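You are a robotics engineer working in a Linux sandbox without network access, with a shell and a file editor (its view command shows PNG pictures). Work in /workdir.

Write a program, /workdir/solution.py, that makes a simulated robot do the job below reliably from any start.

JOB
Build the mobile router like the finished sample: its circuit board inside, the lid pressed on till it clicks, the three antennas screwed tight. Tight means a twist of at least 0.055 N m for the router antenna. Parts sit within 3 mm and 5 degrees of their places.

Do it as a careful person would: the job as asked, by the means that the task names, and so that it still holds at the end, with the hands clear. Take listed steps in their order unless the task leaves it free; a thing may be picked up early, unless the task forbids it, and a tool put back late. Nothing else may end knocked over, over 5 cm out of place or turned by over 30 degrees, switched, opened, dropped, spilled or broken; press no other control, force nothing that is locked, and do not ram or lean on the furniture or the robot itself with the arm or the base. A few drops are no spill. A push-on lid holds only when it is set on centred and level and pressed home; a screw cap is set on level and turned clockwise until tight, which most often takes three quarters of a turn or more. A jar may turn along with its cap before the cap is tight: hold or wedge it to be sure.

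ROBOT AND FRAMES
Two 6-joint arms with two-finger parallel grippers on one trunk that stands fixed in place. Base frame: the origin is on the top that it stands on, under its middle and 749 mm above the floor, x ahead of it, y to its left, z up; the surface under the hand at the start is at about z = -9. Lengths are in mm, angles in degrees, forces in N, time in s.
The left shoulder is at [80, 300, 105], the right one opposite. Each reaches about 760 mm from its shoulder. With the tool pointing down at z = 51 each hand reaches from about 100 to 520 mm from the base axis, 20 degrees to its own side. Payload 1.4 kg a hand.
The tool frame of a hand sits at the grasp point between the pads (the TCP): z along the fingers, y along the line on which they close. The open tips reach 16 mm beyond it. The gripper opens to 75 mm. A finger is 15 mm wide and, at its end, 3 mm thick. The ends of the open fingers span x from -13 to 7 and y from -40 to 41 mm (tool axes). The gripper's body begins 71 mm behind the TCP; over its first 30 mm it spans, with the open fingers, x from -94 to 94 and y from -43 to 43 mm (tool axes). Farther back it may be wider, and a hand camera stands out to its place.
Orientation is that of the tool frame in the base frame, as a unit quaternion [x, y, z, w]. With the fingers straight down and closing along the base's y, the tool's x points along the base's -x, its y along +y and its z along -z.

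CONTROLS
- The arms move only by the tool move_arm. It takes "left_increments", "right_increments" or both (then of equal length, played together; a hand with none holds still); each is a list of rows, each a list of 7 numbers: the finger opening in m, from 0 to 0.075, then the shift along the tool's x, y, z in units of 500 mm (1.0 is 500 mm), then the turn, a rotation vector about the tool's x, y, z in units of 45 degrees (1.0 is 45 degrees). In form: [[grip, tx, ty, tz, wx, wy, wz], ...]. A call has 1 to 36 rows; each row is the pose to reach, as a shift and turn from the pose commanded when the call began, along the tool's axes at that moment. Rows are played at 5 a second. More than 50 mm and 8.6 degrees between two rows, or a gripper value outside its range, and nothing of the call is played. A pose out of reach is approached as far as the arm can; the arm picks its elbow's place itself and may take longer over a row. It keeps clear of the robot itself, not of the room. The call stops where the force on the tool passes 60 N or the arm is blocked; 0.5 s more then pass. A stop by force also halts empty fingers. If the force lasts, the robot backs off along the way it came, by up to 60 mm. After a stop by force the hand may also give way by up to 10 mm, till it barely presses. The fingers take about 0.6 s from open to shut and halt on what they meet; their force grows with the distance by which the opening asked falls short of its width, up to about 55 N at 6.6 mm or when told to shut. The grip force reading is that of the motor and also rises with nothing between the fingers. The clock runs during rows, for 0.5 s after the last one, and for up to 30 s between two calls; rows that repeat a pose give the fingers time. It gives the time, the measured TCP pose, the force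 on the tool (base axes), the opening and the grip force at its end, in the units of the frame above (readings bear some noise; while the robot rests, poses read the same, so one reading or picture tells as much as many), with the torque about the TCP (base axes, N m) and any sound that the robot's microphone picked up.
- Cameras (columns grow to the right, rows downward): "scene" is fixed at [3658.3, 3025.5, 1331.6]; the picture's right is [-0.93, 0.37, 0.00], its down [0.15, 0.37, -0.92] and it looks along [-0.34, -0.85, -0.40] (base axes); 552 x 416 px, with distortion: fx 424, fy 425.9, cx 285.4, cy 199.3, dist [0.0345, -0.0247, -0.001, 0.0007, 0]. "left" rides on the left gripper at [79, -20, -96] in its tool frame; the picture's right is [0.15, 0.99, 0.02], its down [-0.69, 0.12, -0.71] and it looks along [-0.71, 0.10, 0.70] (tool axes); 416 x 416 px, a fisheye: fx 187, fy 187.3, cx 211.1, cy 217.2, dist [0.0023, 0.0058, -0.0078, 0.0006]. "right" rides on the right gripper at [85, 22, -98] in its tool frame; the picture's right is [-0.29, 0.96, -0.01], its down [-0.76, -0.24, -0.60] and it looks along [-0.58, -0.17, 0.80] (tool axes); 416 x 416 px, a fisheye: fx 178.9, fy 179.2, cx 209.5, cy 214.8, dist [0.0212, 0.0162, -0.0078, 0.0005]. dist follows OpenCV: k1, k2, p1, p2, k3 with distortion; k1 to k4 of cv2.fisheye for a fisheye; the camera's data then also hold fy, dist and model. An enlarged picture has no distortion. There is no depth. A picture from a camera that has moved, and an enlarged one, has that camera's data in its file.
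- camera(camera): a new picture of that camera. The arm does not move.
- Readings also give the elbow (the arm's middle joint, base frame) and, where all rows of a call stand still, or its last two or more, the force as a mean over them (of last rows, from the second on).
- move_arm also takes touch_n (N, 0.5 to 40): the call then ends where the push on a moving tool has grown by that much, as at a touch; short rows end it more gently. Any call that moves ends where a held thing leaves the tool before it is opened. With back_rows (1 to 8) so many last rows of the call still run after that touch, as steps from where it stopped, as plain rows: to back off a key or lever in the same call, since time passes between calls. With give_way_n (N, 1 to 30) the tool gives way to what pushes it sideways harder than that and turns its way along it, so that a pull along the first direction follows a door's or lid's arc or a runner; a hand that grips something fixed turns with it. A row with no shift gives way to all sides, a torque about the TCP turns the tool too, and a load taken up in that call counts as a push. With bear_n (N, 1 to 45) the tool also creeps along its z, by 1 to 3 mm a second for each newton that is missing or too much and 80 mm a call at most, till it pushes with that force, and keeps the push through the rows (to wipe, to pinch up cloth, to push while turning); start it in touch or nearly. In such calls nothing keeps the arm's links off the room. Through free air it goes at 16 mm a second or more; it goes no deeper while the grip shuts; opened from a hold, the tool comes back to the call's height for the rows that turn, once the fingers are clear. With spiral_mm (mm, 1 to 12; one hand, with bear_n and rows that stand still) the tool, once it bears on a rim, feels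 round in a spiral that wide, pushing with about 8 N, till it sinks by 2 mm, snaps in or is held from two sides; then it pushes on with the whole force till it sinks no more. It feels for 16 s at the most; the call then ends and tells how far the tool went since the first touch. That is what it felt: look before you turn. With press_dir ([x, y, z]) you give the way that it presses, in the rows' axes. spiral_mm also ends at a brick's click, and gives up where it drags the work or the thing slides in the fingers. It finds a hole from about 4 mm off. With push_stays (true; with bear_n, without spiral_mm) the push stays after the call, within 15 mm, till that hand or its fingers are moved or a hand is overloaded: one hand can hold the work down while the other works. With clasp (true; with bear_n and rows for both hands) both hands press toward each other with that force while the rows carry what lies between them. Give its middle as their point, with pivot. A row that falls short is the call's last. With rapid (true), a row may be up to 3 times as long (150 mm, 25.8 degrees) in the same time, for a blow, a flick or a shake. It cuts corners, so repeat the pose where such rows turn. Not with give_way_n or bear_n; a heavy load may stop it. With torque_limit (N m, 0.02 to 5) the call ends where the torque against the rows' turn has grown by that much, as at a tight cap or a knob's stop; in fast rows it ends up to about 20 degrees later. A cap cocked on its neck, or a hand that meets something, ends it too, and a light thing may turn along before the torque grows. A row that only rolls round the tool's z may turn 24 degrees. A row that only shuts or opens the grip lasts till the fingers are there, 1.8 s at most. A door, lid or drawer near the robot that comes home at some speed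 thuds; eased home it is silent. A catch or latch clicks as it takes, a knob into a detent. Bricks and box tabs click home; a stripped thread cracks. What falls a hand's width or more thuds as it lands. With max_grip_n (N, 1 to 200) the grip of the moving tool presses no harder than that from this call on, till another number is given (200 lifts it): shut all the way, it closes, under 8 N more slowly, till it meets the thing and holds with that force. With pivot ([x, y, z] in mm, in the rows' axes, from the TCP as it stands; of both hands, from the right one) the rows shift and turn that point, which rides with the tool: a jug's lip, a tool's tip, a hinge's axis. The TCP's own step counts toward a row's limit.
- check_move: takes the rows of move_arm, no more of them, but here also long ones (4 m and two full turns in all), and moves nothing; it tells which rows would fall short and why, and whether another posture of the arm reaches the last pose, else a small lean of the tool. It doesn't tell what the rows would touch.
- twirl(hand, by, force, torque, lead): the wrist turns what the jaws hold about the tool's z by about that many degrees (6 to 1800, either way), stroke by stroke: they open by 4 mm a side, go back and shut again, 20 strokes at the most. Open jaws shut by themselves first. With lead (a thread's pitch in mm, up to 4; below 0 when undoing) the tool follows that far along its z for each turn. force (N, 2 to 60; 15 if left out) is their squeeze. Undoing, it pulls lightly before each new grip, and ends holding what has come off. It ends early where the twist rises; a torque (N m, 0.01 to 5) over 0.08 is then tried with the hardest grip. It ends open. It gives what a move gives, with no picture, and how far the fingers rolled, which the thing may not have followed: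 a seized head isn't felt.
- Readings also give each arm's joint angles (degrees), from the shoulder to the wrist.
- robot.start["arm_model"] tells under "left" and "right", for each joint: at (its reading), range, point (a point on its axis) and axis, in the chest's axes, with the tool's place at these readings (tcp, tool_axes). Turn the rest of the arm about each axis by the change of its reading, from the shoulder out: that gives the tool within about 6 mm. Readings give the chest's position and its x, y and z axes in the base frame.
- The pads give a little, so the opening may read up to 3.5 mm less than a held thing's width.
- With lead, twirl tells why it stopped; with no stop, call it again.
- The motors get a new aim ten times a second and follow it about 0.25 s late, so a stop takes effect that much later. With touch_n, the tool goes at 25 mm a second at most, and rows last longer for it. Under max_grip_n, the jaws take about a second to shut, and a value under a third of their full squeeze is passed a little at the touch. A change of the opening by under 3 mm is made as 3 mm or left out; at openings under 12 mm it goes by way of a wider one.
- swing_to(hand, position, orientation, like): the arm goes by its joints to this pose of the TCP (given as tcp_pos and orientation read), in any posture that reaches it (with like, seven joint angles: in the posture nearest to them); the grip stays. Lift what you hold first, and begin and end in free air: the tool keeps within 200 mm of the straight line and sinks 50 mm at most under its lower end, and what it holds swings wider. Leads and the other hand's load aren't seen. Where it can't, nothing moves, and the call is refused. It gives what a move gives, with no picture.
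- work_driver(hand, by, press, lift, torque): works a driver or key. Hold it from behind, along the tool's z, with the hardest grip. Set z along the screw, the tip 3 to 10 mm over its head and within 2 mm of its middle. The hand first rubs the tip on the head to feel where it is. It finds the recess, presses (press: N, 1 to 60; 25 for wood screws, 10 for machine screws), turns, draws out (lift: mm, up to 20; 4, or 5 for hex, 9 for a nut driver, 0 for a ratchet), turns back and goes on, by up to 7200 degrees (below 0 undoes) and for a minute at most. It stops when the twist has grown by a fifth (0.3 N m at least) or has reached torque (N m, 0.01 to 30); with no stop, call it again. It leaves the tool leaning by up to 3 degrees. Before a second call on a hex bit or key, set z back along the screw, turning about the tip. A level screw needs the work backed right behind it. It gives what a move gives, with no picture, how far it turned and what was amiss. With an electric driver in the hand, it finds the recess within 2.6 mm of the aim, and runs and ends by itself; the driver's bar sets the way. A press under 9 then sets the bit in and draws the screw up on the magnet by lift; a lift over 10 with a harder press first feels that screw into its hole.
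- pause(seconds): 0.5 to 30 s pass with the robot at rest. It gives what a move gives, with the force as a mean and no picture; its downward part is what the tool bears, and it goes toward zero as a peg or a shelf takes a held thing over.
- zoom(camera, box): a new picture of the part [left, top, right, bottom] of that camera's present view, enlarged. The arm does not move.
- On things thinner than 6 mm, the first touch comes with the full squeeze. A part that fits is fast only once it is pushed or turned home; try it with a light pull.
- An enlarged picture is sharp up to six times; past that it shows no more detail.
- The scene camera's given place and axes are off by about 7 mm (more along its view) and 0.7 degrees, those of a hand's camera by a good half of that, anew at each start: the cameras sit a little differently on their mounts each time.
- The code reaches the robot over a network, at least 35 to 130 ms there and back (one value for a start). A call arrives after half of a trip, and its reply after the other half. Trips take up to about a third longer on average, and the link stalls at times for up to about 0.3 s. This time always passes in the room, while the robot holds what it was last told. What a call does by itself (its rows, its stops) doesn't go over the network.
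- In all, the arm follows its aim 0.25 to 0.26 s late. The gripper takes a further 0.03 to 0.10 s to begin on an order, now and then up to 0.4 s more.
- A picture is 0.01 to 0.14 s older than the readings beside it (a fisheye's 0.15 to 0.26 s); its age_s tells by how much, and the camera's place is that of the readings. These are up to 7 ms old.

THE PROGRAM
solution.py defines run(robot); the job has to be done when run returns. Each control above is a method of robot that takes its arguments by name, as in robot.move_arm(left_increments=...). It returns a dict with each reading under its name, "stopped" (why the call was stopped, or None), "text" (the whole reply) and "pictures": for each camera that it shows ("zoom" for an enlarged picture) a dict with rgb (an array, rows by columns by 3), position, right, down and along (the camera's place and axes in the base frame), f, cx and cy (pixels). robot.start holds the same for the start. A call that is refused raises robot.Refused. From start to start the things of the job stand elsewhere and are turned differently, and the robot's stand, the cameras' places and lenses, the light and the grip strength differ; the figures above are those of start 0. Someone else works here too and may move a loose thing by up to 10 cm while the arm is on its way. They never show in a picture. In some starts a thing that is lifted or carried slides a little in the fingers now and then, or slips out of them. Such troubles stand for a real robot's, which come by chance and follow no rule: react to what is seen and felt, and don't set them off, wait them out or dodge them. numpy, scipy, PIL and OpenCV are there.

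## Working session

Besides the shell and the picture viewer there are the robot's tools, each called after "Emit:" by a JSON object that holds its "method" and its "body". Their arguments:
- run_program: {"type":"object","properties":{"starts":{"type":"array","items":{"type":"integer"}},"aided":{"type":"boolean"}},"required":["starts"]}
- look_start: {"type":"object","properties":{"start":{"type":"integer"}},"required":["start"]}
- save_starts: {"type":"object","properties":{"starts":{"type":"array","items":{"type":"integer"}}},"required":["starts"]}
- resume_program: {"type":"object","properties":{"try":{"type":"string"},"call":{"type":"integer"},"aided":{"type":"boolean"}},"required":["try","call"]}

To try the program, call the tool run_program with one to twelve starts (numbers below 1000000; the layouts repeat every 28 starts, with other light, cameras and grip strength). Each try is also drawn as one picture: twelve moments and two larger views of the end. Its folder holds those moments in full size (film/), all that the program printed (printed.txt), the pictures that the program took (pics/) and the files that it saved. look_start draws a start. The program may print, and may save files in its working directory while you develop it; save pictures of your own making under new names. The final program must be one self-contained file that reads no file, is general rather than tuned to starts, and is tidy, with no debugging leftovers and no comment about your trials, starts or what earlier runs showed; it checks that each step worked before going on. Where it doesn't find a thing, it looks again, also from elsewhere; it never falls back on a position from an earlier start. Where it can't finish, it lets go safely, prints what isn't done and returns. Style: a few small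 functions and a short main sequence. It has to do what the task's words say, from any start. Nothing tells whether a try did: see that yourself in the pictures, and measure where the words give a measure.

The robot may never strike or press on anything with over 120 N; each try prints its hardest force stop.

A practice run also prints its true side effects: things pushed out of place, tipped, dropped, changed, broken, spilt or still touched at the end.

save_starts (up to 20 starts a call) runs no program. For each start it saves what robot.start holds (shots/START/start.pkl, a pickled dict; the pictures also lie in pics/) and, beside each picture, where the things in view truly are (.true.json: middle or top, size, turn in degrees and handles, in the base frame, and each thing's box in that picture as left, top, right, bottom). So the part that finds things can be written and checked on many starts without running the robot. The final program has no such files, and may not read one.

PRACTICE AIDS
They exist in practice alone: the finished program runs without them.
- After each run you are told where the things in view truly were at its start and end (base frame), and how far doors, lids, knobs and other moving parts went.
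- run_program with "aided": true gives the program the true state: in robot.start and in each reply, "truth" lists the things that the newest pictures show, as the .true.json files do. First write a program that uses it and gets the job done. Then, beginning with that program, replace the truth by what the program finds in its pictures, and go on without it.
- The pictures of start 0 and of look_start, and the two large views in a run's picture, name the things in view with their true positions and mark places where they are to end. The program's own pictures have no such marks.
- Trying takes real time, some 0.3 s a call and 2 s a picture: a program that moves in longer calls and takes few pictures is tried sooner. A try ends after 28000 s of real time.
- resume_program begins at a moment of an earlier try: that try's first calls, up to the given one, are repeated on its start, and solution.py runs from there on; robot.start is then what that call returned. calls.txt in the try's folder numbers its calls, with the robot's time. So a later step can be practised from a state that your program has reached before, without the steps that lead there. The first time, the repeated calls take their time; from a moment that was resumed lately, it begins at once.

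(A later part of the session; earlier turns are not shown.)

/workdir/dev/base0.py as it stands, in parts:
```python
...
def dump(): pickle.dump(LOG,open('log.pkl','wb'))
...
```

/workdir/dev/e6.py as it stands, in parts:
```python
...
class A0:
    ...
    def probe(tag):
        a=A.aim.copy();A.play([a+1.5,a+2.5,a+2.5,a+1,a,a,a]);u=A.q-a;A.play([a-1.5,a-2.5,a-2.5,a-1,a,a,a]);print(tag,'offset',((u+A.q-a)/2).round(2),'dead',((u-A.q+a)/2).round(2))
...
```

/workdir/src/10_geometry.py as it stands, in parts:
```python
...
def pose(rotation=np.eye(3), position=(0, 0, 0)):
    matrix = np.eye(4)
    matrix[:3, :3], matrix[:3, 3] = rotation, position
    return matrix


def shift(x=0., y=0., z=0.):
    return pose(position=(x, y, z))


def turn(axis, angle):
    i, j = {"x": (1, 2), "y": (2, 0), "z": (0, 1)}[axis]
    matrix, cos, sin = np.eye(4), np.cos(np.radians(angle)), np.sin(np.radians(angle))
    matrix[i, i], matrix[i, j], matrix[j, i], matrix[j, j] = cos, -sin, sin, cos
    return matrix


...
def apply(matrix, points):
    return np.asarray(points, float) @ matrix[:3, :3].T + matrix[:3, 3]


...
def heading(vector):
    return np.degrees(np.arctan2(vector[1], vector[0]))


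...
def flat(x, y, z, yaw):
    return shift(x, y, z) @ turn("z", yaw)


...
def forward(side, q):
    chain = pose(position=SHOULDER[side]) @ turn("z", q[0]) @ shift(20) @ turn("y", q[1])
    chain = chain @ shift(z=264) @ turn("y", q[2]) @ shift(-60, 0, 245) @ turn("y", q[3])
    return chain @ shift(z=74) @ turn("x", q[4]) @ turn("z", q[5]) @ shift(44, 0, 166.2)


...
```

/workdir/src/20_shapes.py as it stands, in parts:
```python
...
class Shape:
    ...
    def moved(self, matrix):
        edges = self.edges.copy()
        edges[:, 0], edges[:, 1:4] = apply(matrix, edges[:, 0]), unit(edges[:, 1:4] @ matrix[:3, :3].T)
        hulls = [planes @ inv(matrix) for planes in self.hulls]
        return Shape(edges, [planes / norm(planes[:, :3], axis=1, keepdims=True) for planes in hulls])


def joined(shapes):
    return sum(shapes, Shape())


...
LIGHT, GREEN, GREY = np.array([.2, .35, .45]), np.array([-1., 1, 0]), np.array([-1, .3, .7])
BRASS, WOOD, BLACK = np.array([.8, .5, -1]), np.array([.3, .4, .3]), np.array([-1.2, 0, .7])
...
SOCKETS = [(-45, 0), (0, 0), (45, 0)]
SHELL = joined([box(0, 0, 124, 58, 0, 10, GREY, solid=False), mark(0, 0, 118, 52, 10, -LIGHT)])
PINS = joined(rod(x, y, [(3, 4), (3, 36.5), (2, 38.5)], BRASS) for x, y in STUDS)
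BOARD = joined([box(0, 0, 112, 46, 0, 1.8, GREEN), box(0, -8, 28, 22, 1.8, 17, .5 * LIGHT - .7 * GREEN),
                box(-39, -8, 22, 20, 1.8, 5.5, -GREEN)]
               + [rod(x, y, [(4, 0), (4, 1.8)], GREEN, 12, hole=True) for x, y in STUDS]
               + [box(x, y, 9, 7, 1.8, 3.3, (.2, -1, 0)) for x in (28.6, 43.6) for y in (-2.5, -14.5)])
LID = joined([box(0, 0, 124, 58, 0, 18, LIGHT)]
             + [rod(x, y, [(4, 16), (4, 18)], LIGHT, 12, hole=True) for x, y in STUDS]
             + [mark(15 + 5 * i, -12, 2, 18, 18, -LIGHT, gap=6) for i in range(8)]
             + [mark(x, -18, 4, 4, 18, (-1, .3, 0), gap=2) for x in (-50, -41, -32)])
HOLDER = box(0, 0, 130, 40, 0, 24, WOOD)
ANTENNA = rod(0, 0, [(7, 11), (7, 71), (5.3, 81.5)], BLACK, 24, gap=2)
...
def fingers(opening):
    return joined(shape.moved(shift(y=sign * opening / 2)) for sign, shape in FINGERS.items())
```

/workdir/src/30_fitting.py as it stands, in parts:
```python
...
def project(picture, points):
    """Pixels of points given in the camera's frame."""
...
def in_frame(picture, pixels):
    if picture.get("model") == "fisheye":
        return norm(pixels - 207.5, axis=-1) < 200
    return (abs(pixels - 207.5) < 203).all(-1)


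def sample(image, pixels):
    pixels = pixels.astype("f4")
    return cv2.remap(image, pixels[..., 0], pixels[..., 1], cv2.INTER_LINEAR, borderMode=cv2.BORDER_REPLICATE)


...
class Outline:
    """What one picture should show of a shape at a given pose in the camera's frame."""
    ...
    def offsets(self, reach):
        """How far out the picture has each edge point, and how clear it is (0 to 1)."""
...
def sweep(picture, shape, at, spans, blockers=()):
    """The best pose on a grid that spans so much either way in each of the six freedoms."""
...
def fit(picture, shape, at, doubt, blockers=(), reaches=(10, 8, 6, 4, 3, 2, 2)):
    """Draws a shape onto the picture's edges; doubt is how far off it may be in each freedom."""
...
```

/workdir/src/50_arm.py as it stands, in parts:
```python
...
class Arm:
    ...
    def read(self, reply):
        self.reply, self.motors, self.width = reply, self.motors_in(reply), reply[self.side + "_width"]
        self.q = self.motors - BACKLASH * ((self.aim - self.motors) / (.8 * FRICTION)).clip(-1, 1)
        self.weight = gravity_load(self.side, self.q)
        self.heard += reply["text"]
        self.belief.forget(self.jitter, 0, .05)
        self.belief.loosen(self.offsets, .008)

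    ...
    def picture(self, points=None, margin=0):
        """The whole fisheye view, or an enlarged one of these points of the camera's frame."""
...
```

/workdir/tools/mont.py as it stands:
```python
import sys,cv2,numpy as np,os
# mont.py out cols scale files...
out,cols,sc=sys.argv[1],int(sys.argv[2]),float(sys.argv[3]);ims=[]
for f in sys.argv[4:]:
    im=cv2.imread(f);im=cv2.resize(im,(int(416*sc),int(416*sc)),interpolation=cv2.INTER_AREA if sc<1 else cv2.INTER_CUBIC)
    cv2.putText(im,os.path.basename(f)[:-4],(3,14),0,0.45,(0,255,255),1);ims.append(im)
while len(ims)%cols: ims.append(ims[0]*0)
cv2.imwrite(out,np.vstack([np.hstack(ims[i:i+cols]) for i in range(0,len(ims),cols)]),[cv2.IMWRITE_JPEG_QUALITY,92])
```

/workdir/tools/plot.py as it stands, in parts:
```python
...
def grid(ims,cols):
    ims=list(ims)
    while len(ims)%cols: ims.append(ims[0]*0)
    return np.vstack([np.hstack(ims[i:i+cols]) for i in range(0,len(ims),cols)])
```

Emit:
{"method": "run_program", "body": {"starts": [19,20,21,22,23,24,25,26,27], "aided": true}}

```text
start 19: the program ran to its end; ended at 44 s after 36 calls; force stops 0; side effects: none; picture: runs/015_start19/film.png
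truly, at the start (base frame, mm): router bottom shell middle [300.0, -209.0, 15.0], turned -7.0 degrees; router lid middle [363.0, 88.0, 4.0], turned -63.0 degrees; antenna holder middle [198.0, 124.0, 7.0], turned -35.0 degrees
truly, at the end (base frame, mm): router bottom shell middle [300.0, -209.0, 15.0], turned -7.0 degrees; router circuit board middle [125.0, -98.0, 4.0], turned 111.0 degrees; router lid middle [363.0, 88.0, 4.0], turned -63.0 degrees; router antenna middle [160.0, 151.0, 41.0], turned -33.0 degrees; router antenna middle [198.0, 124.0, 41.0], turned 54.0 degrees; router antenna middle [237.0, 98.0, 41.0], turned 174.0 degrees; antenna holder middle [198.0, 124.0, 7.0], turned -35.0 degrees

start 20: the program ran to its end; ended at 47 s after 36 calls; force stops 0; side effects: none; picture: runs/015_start20/film.png
truly, at the start (base frame, mm): router bottom shell middle [287.0, -5.0, 16.0], turned 161.0 degrees; router circuit board middle [299.0, -169.0, 5.0], turned -61.0 degrees; router lid middle [114.0, -15.0, 6.0], turned -116.0 degrees; router antenna middle [232.0, 175.0, 41.0], turned 52.0 degrees; router antenna middle [234.0, 131.0, 41.0], turned -122.0 degrees; router antenna middle [236.0, 87.0, 41.0], turned -157.0 degrees; antenna holder middle [234.0, 131.0, 9.0], turned -88.0 degrees
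truly, at the end (base frame, mm): router bottom shell middle [287.0, -5.0, 16.0], turned 161.0 degrees; router circuit board middle [299.0, -169.0, 5.0], turned -61.0 degrees; router lid middle [114.0, -15.0, 6.0], turned -116.0 degrees; router antenna middle [232.0, 175.0, 41.0], turned 52.0 degrees; router antenna middle [234.0, 131.0, 41.0], turned -122.0 degrees; router antenna middle [236.0, 87.0, 41.0], turned -157.0 degrees; antenna holder middle [234.0, 131.0, 9.0], turned -88.0 degrees

start 21: the program ran to its end; ended at 46 s after 36 calls; force stops 0; side effects: none; picture: runs/015_start21/film.png
truly, at the start (base frame, mm): router bottom shell middle [343.0, -67.0, 17.0], turned -178.0 degrees; router lid middle [404.0, 33.0, 8.0], turned -4.0 degrees; router antenna middle [238.0, 153.0, 41.0], turned 125.0 degrees; router antenna middle [254.0, 114.0, 41.0], turned -147.0 degrees; router antenna middle [270.0, 76.0, 41.0], turned -141.0 degrees; antenna holder middle [254.0, 114.0, 10.0], turned -68.0 degrees
truly, at the end (base frame, mm): router bottom shell middle [343.0, -67.0, 17.0], turned -178.0 degrees; router circuit board middle [174.0, 82.0, 7.0], turned 108.0 degrees; router lid middle [404.0, 33.0, 8.0], turned -4.0 degrees; router antenna middle [238.0, 153.0, 41.0], turned 125.0 degrees; router antenna middle [254.0, 114.0, 41.0], turned -147.0 degrees; router antenna middle [270.0, 76.0, 41.0], turned -141.0 degrees; antenna holder middle [254.0, 114.0, 10.0], turned -68.0 degrees

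start 22: the program ran to its end; ended at 43 s after 36 calls; force stops 0; side effects: none; picture: runs/015_start22/film.png
truly, at the start (base frame, mm): router bottom shell middle [271.0, 78.0, 12.0], turned 19.0 degrees; router lid middle [336.0, -178.0, 2.0], turned 23.0 degrees; antenna holder middle [158.0, 100.0, 4.0], turned -95.0 degrees
truly, at the end (base frame, mm): router bottom shell middle [271.0, 78.0, 12.0], turned 19.0 degrees; router circuit board middle [153.0, -51.0, 1.0], turned 130.0 degrees; router lid middle [336.0, -178.0, 2.0], turned 23.0 degrees; router antenna middle [162.0, 143.0, 36.0], turned 97.0 degrees; router antenna middle [158.0, 100.0, 36.0], turned -99.0 degrees; router antenna middle [154.0, 57.0, 36.0], turned -162.0 degrees; antenna holder middle [158.0, 100.0, 4.0], turned -95.0 degrees

start 23: the program ran to its end; ended at 44 s after 36 calls; force stops 0; side effects: none; picture: runs/015_start23/film.png
truly, at the start (base frame, mm): router bottom shell middle [300.0, -11.0, 15.0], turned -125.0 degrees; router circuit board middle [219.0, -224.0, 4.0], turned -73.0 degrees; router lid middle [327.0, -269.0, 4.0], turned -78.0 degrees; router antenna middle [249.0, 232.0, 40.0], turned -34.0 degrees; router antenna middle [246.0, 187.0, 40.0], turned 134.0 degrees; router antenna middle [242.0, 142.0, 40.0], turned 67.0 degrees; antenna holder middle [246.0, 187.0, 7.0], turned -94.0 degrees
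truly, at the end (base frame, mm): router bottom shell middle [300.0, -11.0, 15.0], turned -125.0 degrees; router circuit board middle [219.0, -224.0, 4.0], turned -73.0 degrees; router lid middle [327.0, -269.0, 4.0], turned -78.0 degrees; router antenna middle [249.0, 232.0, 40.0], turned -34.0 degrees; router antenna middle [246.0, 187.0, 40.0], turned 134.0 degrees; router antenna middle [242.0, 142.0, 40.0], turned 67.0 degrees; antenna holder middle [246.0, 187.0, 7.0], turned -94.0 degrees

start 24: the program ran to its end; ended at 45 s after 36 calls; force stops 0; side effects: none; picture: runs/015_start24/film.png
truly, at the start (base frame, mm): router bottom shell middle [147.0, -124.0, 20.0], turned -107.0 degrees; router circuit board middle [331.0, -334.0, 9.0], turned -31.0 degrees; router lid middle [279.0, -35.0, 9.0], turned 109.0 degrees; antenna holder middle [192.0, 129.0, 12.0], turned -117.0 degrees
truly, at the end (base frame, mm): router bottom shell middle [147.0, -124.0, 20.0], turned -107.0 degrees; router circuit board middle [331.0, -334.0, 9.0], turned -31.0 degrees; router lid middle [279.0, -35.0, 9.0], turned 109.0 degrees; router antenna middle [213.0, 170.0, 46.0], turned -156.0 degrees; router antenna middle [192.0, 129.0, 46.0], turned -34.0 degrees; router antenna middle [171.0, 87.0, 46.0], turned 55.0 degrees; antenna holder middle [192.0, 129.0, 12.0], turned -117.0 degrees

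start 25: the program ran to its end; ended at 45 s after 36 calls; force stops 0; side effects: none; picture: runs/015_start25/film.png
truly, at the start (base frame, mm): 
truly, at the end (base frame, mm):

start 26: the program ran to its end; ended at 44 s after 36 calls; force stops 0; side effects: none; picture: runs/015_start26/film.png
truly, at the start (base frame, mm): router bottom shell middle [241.0, -26.0, 14.0], turned 28.0 degrees; router circuit board middle [360.0, -195.0, 3.0], turned 11.0 degrees; antenna holder middle [266.0, 158.0, 6.0], turned -85.0 degrees; price card middle [488.0, 716.0, 155.0], turned 137.0 degrees
truly, at the end (base frame, mm): router bottom shell middle [241.0, -26.0, 14.0], turned 28.0 degrees; router circuit board middle [360.0, -195.0, 3.0], turned 11.0 degrees; router lid middle [160.0, -148.0, 3.0], turned -19.0 degrees; router antenna middle [262.0, 203.0, 39.0], turned -1.0 degrees; router antenna middle [266.0, 158.0, 39.0], turned 139.0 degrees; router antenna middle [270.0, 113.0, 39.0], turned -2.0 degrees; antenna holder middle [266.0, 158.0, 6.0], turned -85.0 degrees

start 27: the program ran to its end; ended at 46 s after 36 calls; force stops 0; side effects: none; picture: runs/015_start27/film.png
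truly, at the start (base frame, mm): router bottom shell middle [315.0, 13.0, 13.0], turned -71.0 degrees; router circuit board middle [384.0, -240.0, 2.0], turned 80.0 degrees; router lid middle [250.0, -127.0, 2.0], turned 34.0 degrees; antenna holder middle [109.0, 58.0, 5.0], turned -53.0 degrees
truly, at the end (base frame, mm): router bottom shell middle [315.0, 13.0, 13.0], turned -71.0 degrees; router circuit board middle [384.0, -240.0, 2.0], turned 80.0 degrees; router lid middle [250.0, -127.0, 2.0], turned 34.0 degrees; router antenna middle [82.0, 94.0, 38.0], turned 124.0 degrees; router antenna middle [109.0, 58.0, 38.0], turned 87.0 degrees; router antenna middle [136.0, 22.0, 38.0], turned 107.0 degrees; antenna holder middle [109.0, 58.0, 5.0], turned -53.0 degrees
```

```bash
cd /workdir && python3 tools/mont.py v/t.jpg 5 0.8 $(ls runs/015_start25/pics/*.png | head -15); python3 -c "
import pickle
d=pickle.load(open('runs/015_start25/log.pkl','rb'));print(d['truth']);print(d['start']['text'][:300])"
```

```text
{'router bottom shell': {'name': 'router bottom shell', 'centre': [140.0, 6.0, 17.0], 'size': [115.0, 54.0, 36.0], 'yaw': 26.0, 'tilt': 0, 'foot_top_z': [-1.0, 35.0]}, 'router circuit board': {'name': 'router circuit board', 'centre': [337.0, -367.0, 7.0], 'size': [104.0, 43.0, 16.0], 'yaw': 126.0, 'tilt': 0, 'foot_top_z': [-1.0, 15.0]}, 'router lid': {'name': 'router lid', 'centre': [314.0, -125.0, 7.0], 'size': [115.0, 54.0, 17.0], 'yaw': -37.0, 'tilt': 0, 'foot_top_z': [-1.0, 16.0]}, 'antenna holder': {'name': 'antenna holder', 'centre': [266.0, 85.0, 10.0], 'size': [121.0, 37.0, 22.0], 'yaw': -92.0, 'tilt': 0, 'foot_top_z': [-1.0, 21.0]}}
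time: 0.0
left_tcp_pos: [397.3, 294.1, 117.4]
left_orientation: [-0.001, 1.0, -0.005, -0.003]
left_force: [0.4, 0.3, 0.7]
left_ft_torque: [0.01, 0.03, 0.01]
left_width: 74.9
left_finger_force: 0.1
left_joint angles: [0.6, 24.8, 0.0, 76.0, 79.4, 89.4, 0.7]
left_elbow: [191.1, 298.9, 345.1]
right_tcp_
```

View /workdir/v/t.jpg

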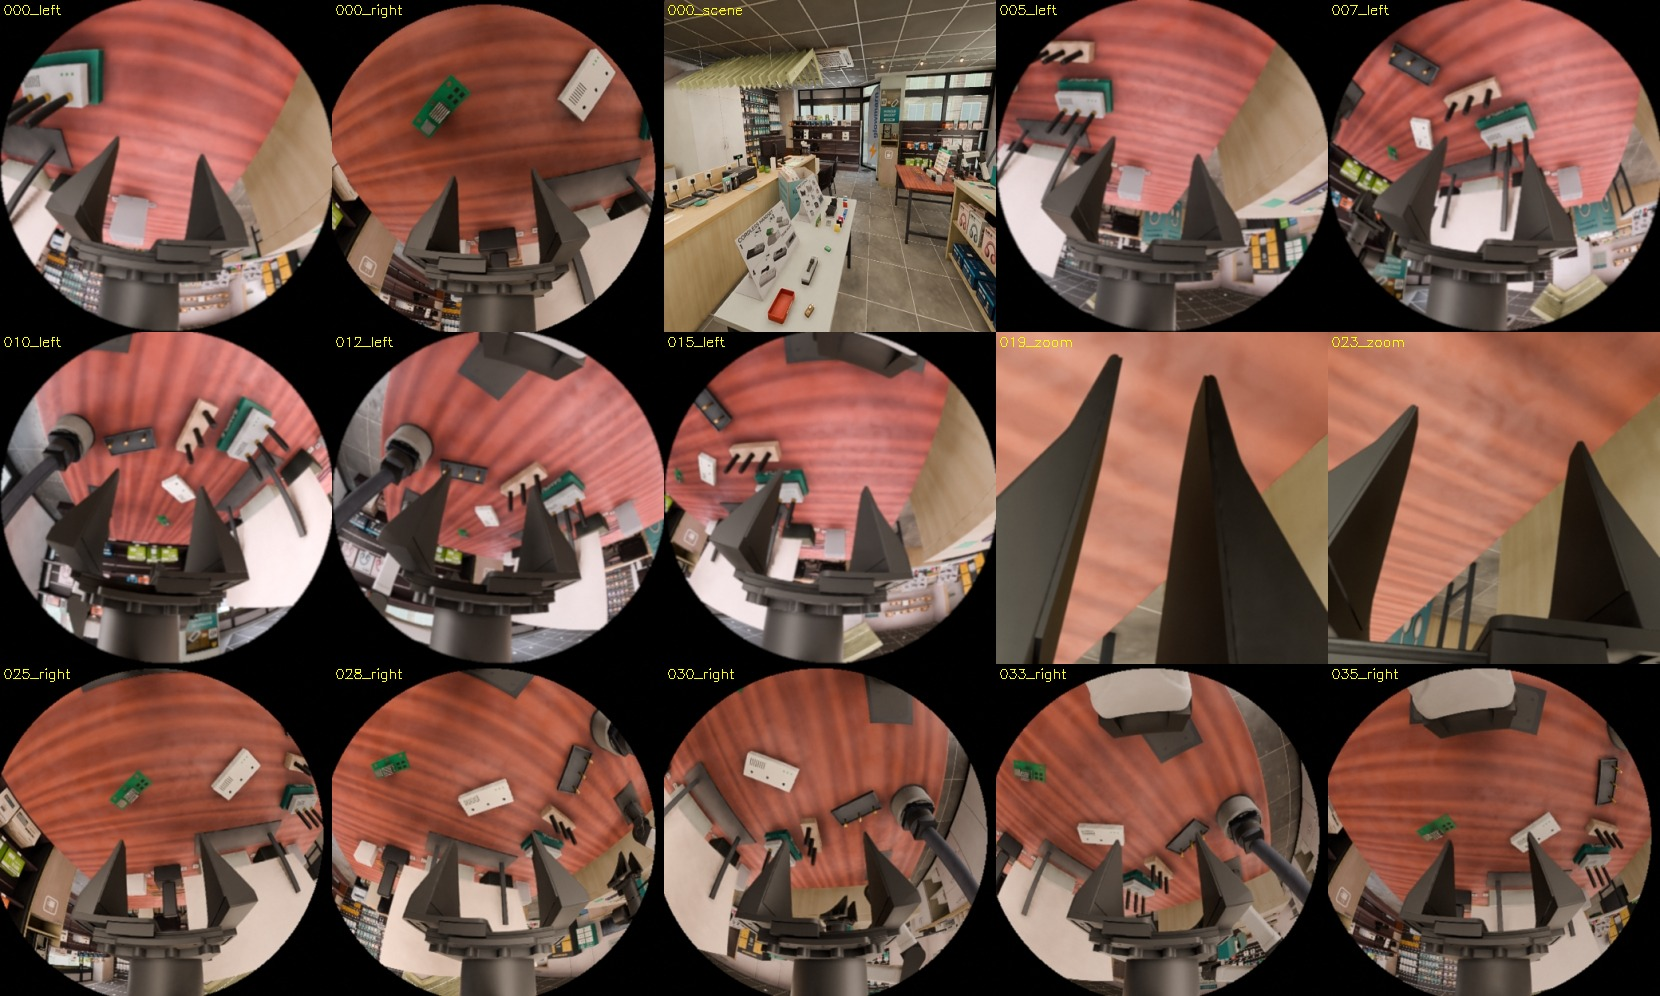

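```bash
cd /workdir && cat > dev/off.py <<'EOF'
import glob,pickle,sys,time
for f in sorted(glob.glob('/workdir/src/*.py')): exec(compile(open(f).read(),f,'exec'))
sys.path.insert(0,'/workdir/tools');from plot import plot,grid
np.set_printoptions(linewidth=200,suppress=True,precision=2)
NAMES={'board':'router circuit board','lid':'router lid','shell':'router bottom shell','holder':'antenna holder'};LEN={'board':112,'lid':124,'shell':124,'holder':130}
def survey(n): return pickle.load(open(glob.glob(f'/workdir/runs/01[345]_start{n}/log.pkl')[0],'rb'))
def soft(p): return dict(p,soft=cv2.GaussianBlur(p['rgb'].astype('f4'),(0,0),.7))
def campose(p): return pose(Rotation.from_matrix(np.transpose([p[k] for k in('right','down','along')])).as_matrix(),p['position'])
def draw(p,shape,at,blockers=(),k=1,im=None):
    if im is None: im=cv2.resize(p['rgb'][:,:,::-1],None,fx=k,fy=k,interpolation=cv2.INTER_CUBIC)
    o=Outline(soft(p),shape,at,blockers)
    if len(o.edges)<2: return im
    d,w=o.offsets(2)
    for a,g in zip(o.pixels,(np.abs(d)<1.2)&(w>.3)): cv2.circle(im,tuple(np.round(((a+.5)*k-.5)*8).astype(int)),7,(255,0,255) if g else (255,255,0),-1,cv2.LINE_AA,3)
    return im
EOF
cat > dev/mos.py <<'EOF'
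exec(open('dev/off.py').read())
X,Y=np.meshgrid(np.arange(660,-20,-3.),np.arange(480,-480,-3.),indexing='ij');ims=[]
for n in range(28):
    d=survey(n);best=np.full(X.shape,-9.);im=np.zeros((*X.shape,3),'u1')
    for e in d['log']:
        if e['kind']!='view':continue
        p=e['pic'];C=campose(p);P=apply(inv(C),np.stack([X,Y,X*0+5],-1));u=project(p,P)
        q=1/norm(P,axis=-1)*in_frame(p,u)*np.where((u[...,1]>165)&(abs(u[...,0]-208)<130),.3,1)*np.where(u[...,1]>280,.3,1)*np.where(u[...,1]<70,.5,1)
        m=q>best;im[m]=sample(p['rgb'],u)[m][:,::-1];best[m]=q[m]
    for x in range(0,700,100):
        for y in range(-400,500,100): cv2.circle(im,((480-y)//3,(660-x)//3),1,(0,255,255),-1)
    cv2.putText(im,str(n),(3,220),0,.6,(255,255,255),2);ims.append(im)
cv2.imwrite('v/t.jpg',grid(ims,5))
EOF
python3 dev/mos.py
```

```text
(no output)
```

View /workdir/v/t.jpg

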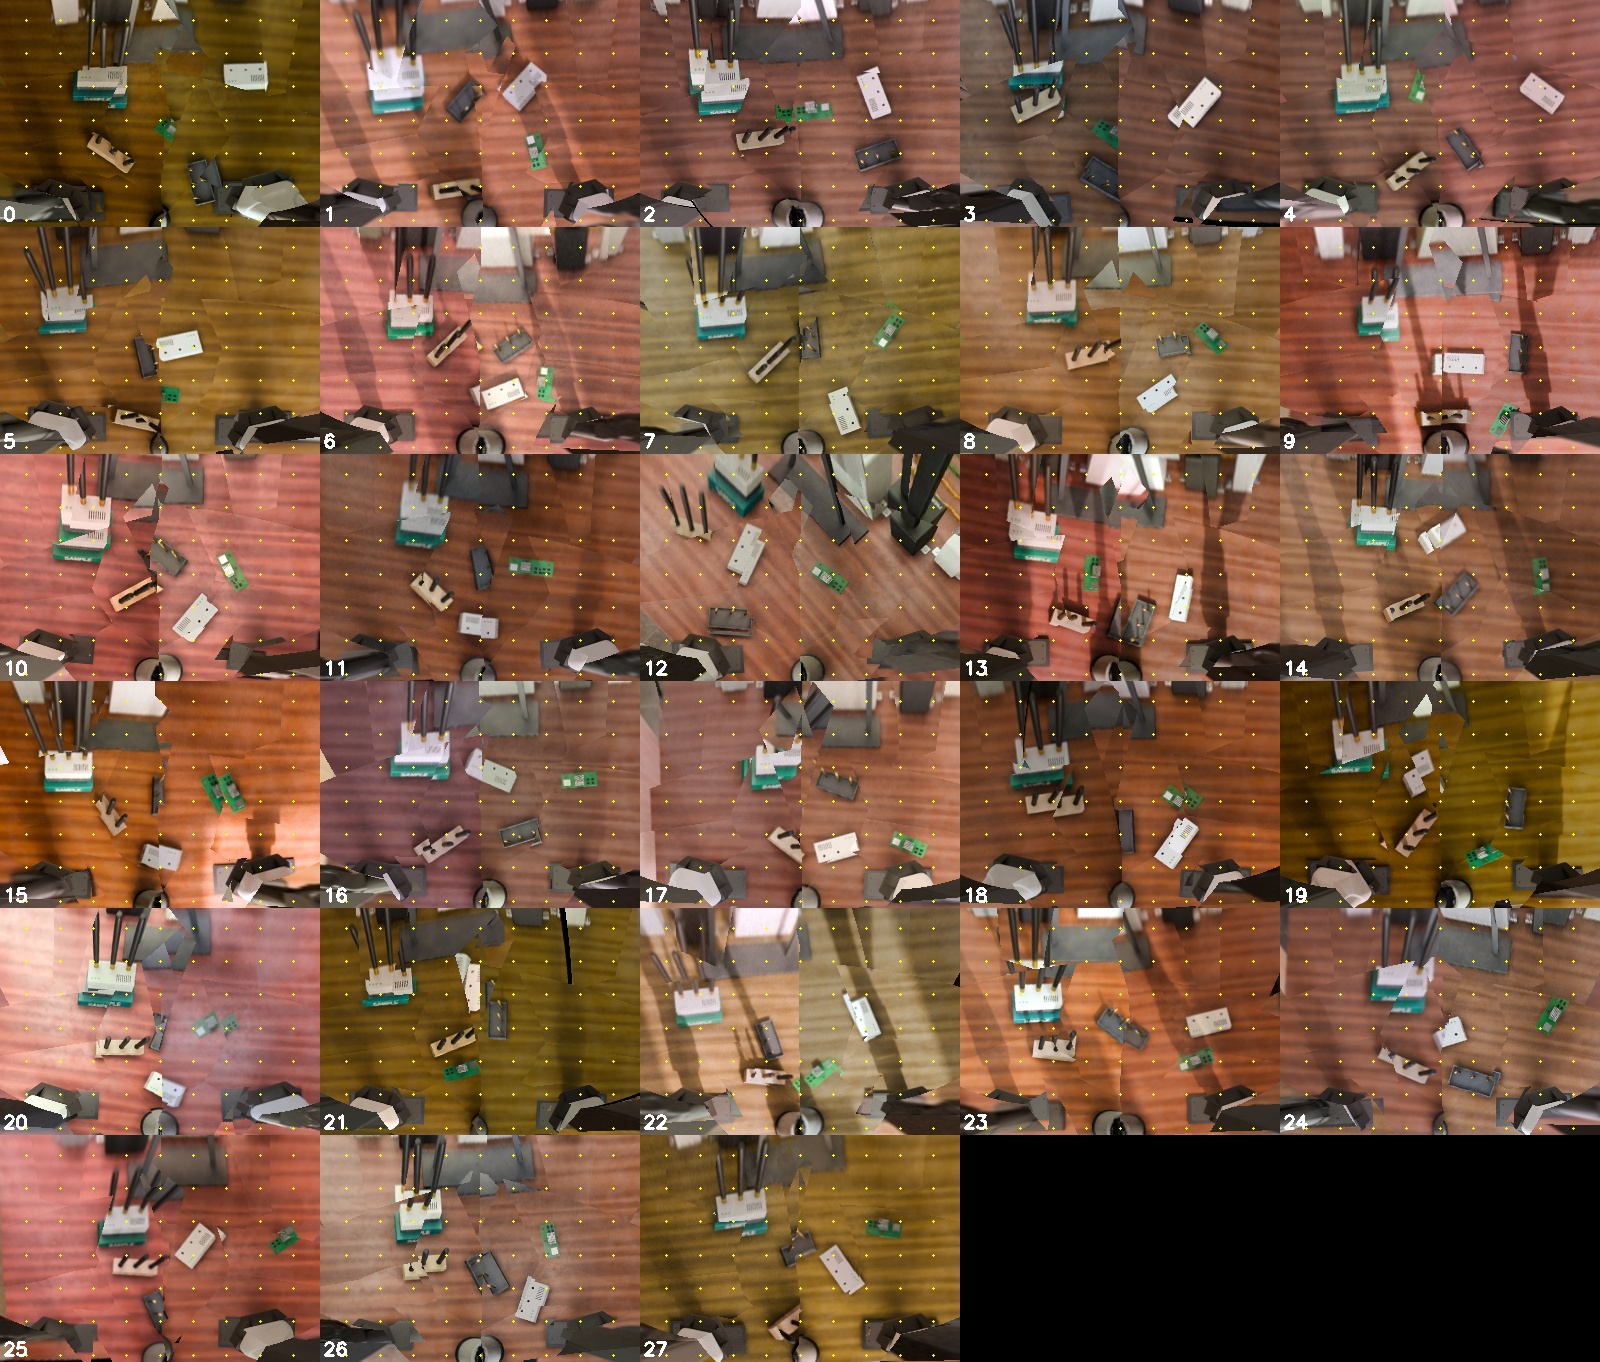

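```bash
cd /workdir && cat >> src/30_fitting.py <<'EOF'


def rectangles(picture, camera, face, count=3):
    """The likeliest places (x, y, yaw) of a level rectangle: face is its length, width, height and key."""
    (length, width, height, key), cell = face, 3.
    x, y = np.mgrid[-60:690:cell, -570:570:cell]
    pixels = project(picture, apply(inv(camera), np.stack([x, y, np.full(x.shape, height)], -1)))
    keyed = cv2.GaussianBlur(np.log(sample(picture["soft"], pixels) + 12) @ np.float32(key), (0, 0), 1.1)
    slope = np.stack(np.gradient(keyed), -1) * in_frame(picture, pixels)[..., None]
    yaws, scores = np.arange(0, 180, 7.5), []
    for yaw in yaws:
        sides = []
        for quarter, (out, along) in enumerate([(length, width), (width, length)] * 2):
            axes = turn("z", yaw + 90 * quarter)[:2, :2].astype("f4")
            edge = (slope @ -axes[:, 0]).clip(-.02, .08)
            probes = [axes @ (out / 2, along * share) / cell for share in np.linspace(-.42, .42, int(along / 12))]
            sides.append(sum(np.roll(edge, -probe.round().astype(int), (0, 1)) for probe in probes) / len(probes))
        scores.append(np.mean(sides, 0) + .5 * np.min(sides, 0))
    best = np.max(scores, 0) * (np.hypot(x - camera[0, 3], y - camera[1, 3]) < 400) * (x > 20)
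    places = []
    for _ in range(count):
        peak = np.unravel_index(best.argmax(), best.shape)
        if best[peak] > .03:
            places.append((x[peak], y[peak], yaws[np.argmax([score[peak] for score in scores])]))
        best[np.hypot(x - x[peak], y - y[peak]) < 35] = 0
    return places
EOF
cat > dev/det1.py <<'EOF'
exec(open('dev/off.py').read())
SH={'shell':SHELL+PINS,'board':BOARD,'lid':LID,'holder':joined([HOLDER]+[ANTENNA.moved(shift(x,y,4)) for x,y in SOCKETS])}
FACE={'shell':(124,58,8,GREY),'board':(112,46,2,GREEN),'lid':(124,58,14,LIGHT),'holder':(130,40,20,WOOD)}
res=[];t0=time.time()
for n in range(int(sys.argv[1]),28,2):
    d=survey(n)
    for vi,e in enumerate([e for e in d['log'] if e['kind']=='view']):
        p=soft(e['pic']);C=campose(p);tool=forward(e['side'],e['q']);bl=fingers(75).moved(inv(C)@tool).hulls
        for k in SH:
            t=d['truth'][NAMES[k]];f=FACE[k]
            for rank,(x,y,yaw) in enumerate(rectangles(p,C,(f[0],f[1],f[2]-4,f[3]))):
                F=[fit(p,SH[k],sweep(p,SH[k],inv(C)@flat(x,y,-4,yaw+fl),(6,6,0,0,0,4),bl),(8,8,12,2,2,5),bl,(5,4,3,2,2)) for fl in(0,180)]
                F.sort(key=lambda f:-f.score);W=C@F[0].pose
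                res.append((n,vi,k,rank,F[0].score,F[1].score,F[0].points,norm(W[:2,3]-t['centre'][:2]),(heading(W[:,0])-t['yaw']+180)%360-180,W[0,3],W[1,3],norm(F[0].pose[:3,3])))
pickle.dump(res,open(f'dev/det{sys.argv[1]}.pkl','wb'));print(time.time()-t0)
EOF
cat > dev/det2.py <<'EOF'
exec(open('dev/off.py').read())
R=pickle.load(open('dev/det0.pkl','rb'))+pickle.load(open('dev/det1.pkl','rb'))
for k in NAMES:
    G=[r for r in R if r[2]==k and r[7]<70 and abs(r[8])<15];Fl=[r for r in R if r[2]==k and r[7]<70 and abs(r[8])>165]
    if k=='holder': G+=Fl;Fl=[]
    B=[r for r in R if r[2]==k and r not in G and r not in Fl]
    print(k,len(G),len(Fl),len(B),'good',np.percentile([r[4] for r in G],[5,25,50,90]),'bad',np.percentile([r[4] for r in B],[50,75,90,99,100]),'ranks',np.bincount([r[3] for r in G]))
    print('   n views',[sum(r[0]==n for r in G) for n in range(28)]);print('   best',np.array([max([r[4] for r in G if r[0]==n]+[0]) for n in range(28)]))
EOF
export OMP_NUM_THREADS=1 OPENBLAS_NUM_THREADS=1; python3 dev/det1.py 0 & python3 dev/det1.py 1; wait; python3 dev/det2.py
```

```text
70.31634426116943
71.5373752117157
board 181 12 639 good [0.38 0.65 0.78 0.91] bad [0.25 0.31 0.37 0.46 0.5 ] ranks [161  12   8]
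   n views [8, 7, 10, 10, 7, 11, 7, 7, 4, 3, 6, 7, 7, 10, 4, 7, 5, 3, 5, 6, 7, 7, 7, 7, 4, 4, 6, 5]
   best [0.88 0.89 0.86 0.85 0.76 0.9  0.88 0.98 0.89 0.89 0.89 0.88 0.89 0.81 0.93 0.86 0.9  0.95 0.87 0.93 0.76 0.94 0.8  0.97 0.96 0.8  0.91 0.91]
lid 168 13 659 good [0.29 0.57 0.69 0.77] bad [0.28 0.35 0.41 0.67 0.74] ranks [141  15  12]
   n views [1, 4, 8, 5, 4, 7, 7, 5, 8, 8, 6, 7, 7, 8, 6, 7, 7, 7, 5, 4, 8, 3, 7, 4, 6, 7, 6, 6]
   best [0.74 0.75 0.75 0.77 0.74 0.74 0.67 0.95 0.81 0.67 0.81 0.77 0.73 0.74 0.66 0.73 0.69 0.72 0.82 0.75 0.99 0.69 0.76 0.76 0.69 0.74 0.82 0.78]
shell 203 3 634 good [0.44 0.58 0.66 0.76] bad [0.25 0.29 0.35 0.4  0.46] ranks [122  61  20]
   n views [5, 8, 6, 5, 8, 8, 10, 9, 6, 5, 8, 10, 6, 7, 8, 7, 7, 5, 7, 5, 10, 7, 8, 9, 5, 7, 8, 9]
   best [0.73 0.8  0.88 0.9  0.74 0.78 0.69 0.79 0.76 0.74 0.74 0.78 0.78 0.71 0.75 0.69 0.85 0.7  0.69 0.81 0.75 0.75 0.61 0.74 0.77 0.72 0.83 0.74]
holder 185 0 655 good [0.42 0.7  0.85 0.99] bad [0.21 0.27 0.34 0.53 0.66] ranks [122  44  19]
   n views [7, 7, 9, 4, 8, 5, 6, 9, 9, 2, 8, 7, 3, 6, 8, 6, 6, 8, 5, 8, 7, 7, 6, 5, 6, 7, 9, 7]
   best [0.99 0.9  0.97 0.78 0.96 0.83 0.96 0.97 0.96 0.56 0.94 1.   0.9  0.85 0.99 1.   0.94 0.99 0.99 0.93 0.99 0.96 0.65 1.   0.95 0.95 1.   0.9 ]
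```

```bash
cd /workdir && cat > dev/t.py <<'EOF'
exec(open('dev/off.py').read())
p=survey(16)['start']['pictures']['scene'];C=campose(p);K=np.array([[p['f'],0,p['cx']],[0,p['fy'],p['cy']],[0,0,1]])
ray=lambda u:C[:3,:3]@np.r_[cv2.undistortPoints(np.array([[u]],float),K,p['dist'])[0,0],1];o=C[:3,3]
f=[o+ray(u)*(0-o[2])/ray(u)[2] for u in((222,150),(300,149))];print(o,f)
a,b=ray((209,77)),ray((306,76));t=np.linalg.lstsq(np.c_[-a,b],f[1]-f[0],rcond=None)[0];top=o+a*t[0];print(top,o+b*t[1])
n=np.cross(f[1]-f[0],top-f[0])
for u in((165,121),(333,119),(143,10),(362,7)): print(o+ray(u)*((f[0]-o)@n)/(ray(u)@n))
for u in((209,161),(313,157),(213,136)): print(o+ray(u)*(0-o[2])/ray(u)[2])
EOF
python3 dev/t.py; python3 tools/mont.py v/t.jpg 3 1.3 runs/014_start14/pics/0{00_left,07_left,28_right}.png runs/014_start12/pics/0{00_left,05_left}.png $(ls runs/014_start12/pics/*right.png | sed -n 3p)
```

```text
[-89.5  -3.5 621.3] [array([534.71, 128.63,   0.  ]), array([ 526.93, -120.79,    0.  ])]
[578.19 128.04 212.25] [ 570.45 -121.38  212.33]
[559.22 277.84  96.89]
[ 544.08 -210.31   97.34]
[608.74 243.89 343.73]
[ 594.43 -231.28  346.25]
[489.94 166.84   0.  ]
[ 490.73 -158.14    0.  ]
[599.23 161.17   0.  ][ WARN:0@0.023] global loadsave.cpp:275 findDecoder imread_('runs/014_start14/pics/028_right.png'): can't open/read file: check file path/integrity
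Traceback (most recent call last):
  File "/workdir/tools/mont.py", line 5, in <module>
    im=cv2.imread(f);im=cv2.resize(im,(int(416*sc),int(416*sc)),interpolation=cv2.INTER_AREA if sc<1 else cv2.INTER_CUBIC)
                        ~~~~~~~~~~^^^^^^^^^^^^^^^^^^^^^^^^^^^^^^^^^^^^^^^^^^^^^^^^^^^^^^^^^^^^^^^^^^^^^^^^^^^^^^^^^^^^^^^^
cv2.error: OpenCV(4.12.0) /io/opencv/modules/imgproc/src/resize.cpp:4208: error: (-215:Assertion failed) !ssize.empty() in function 'resize'
```

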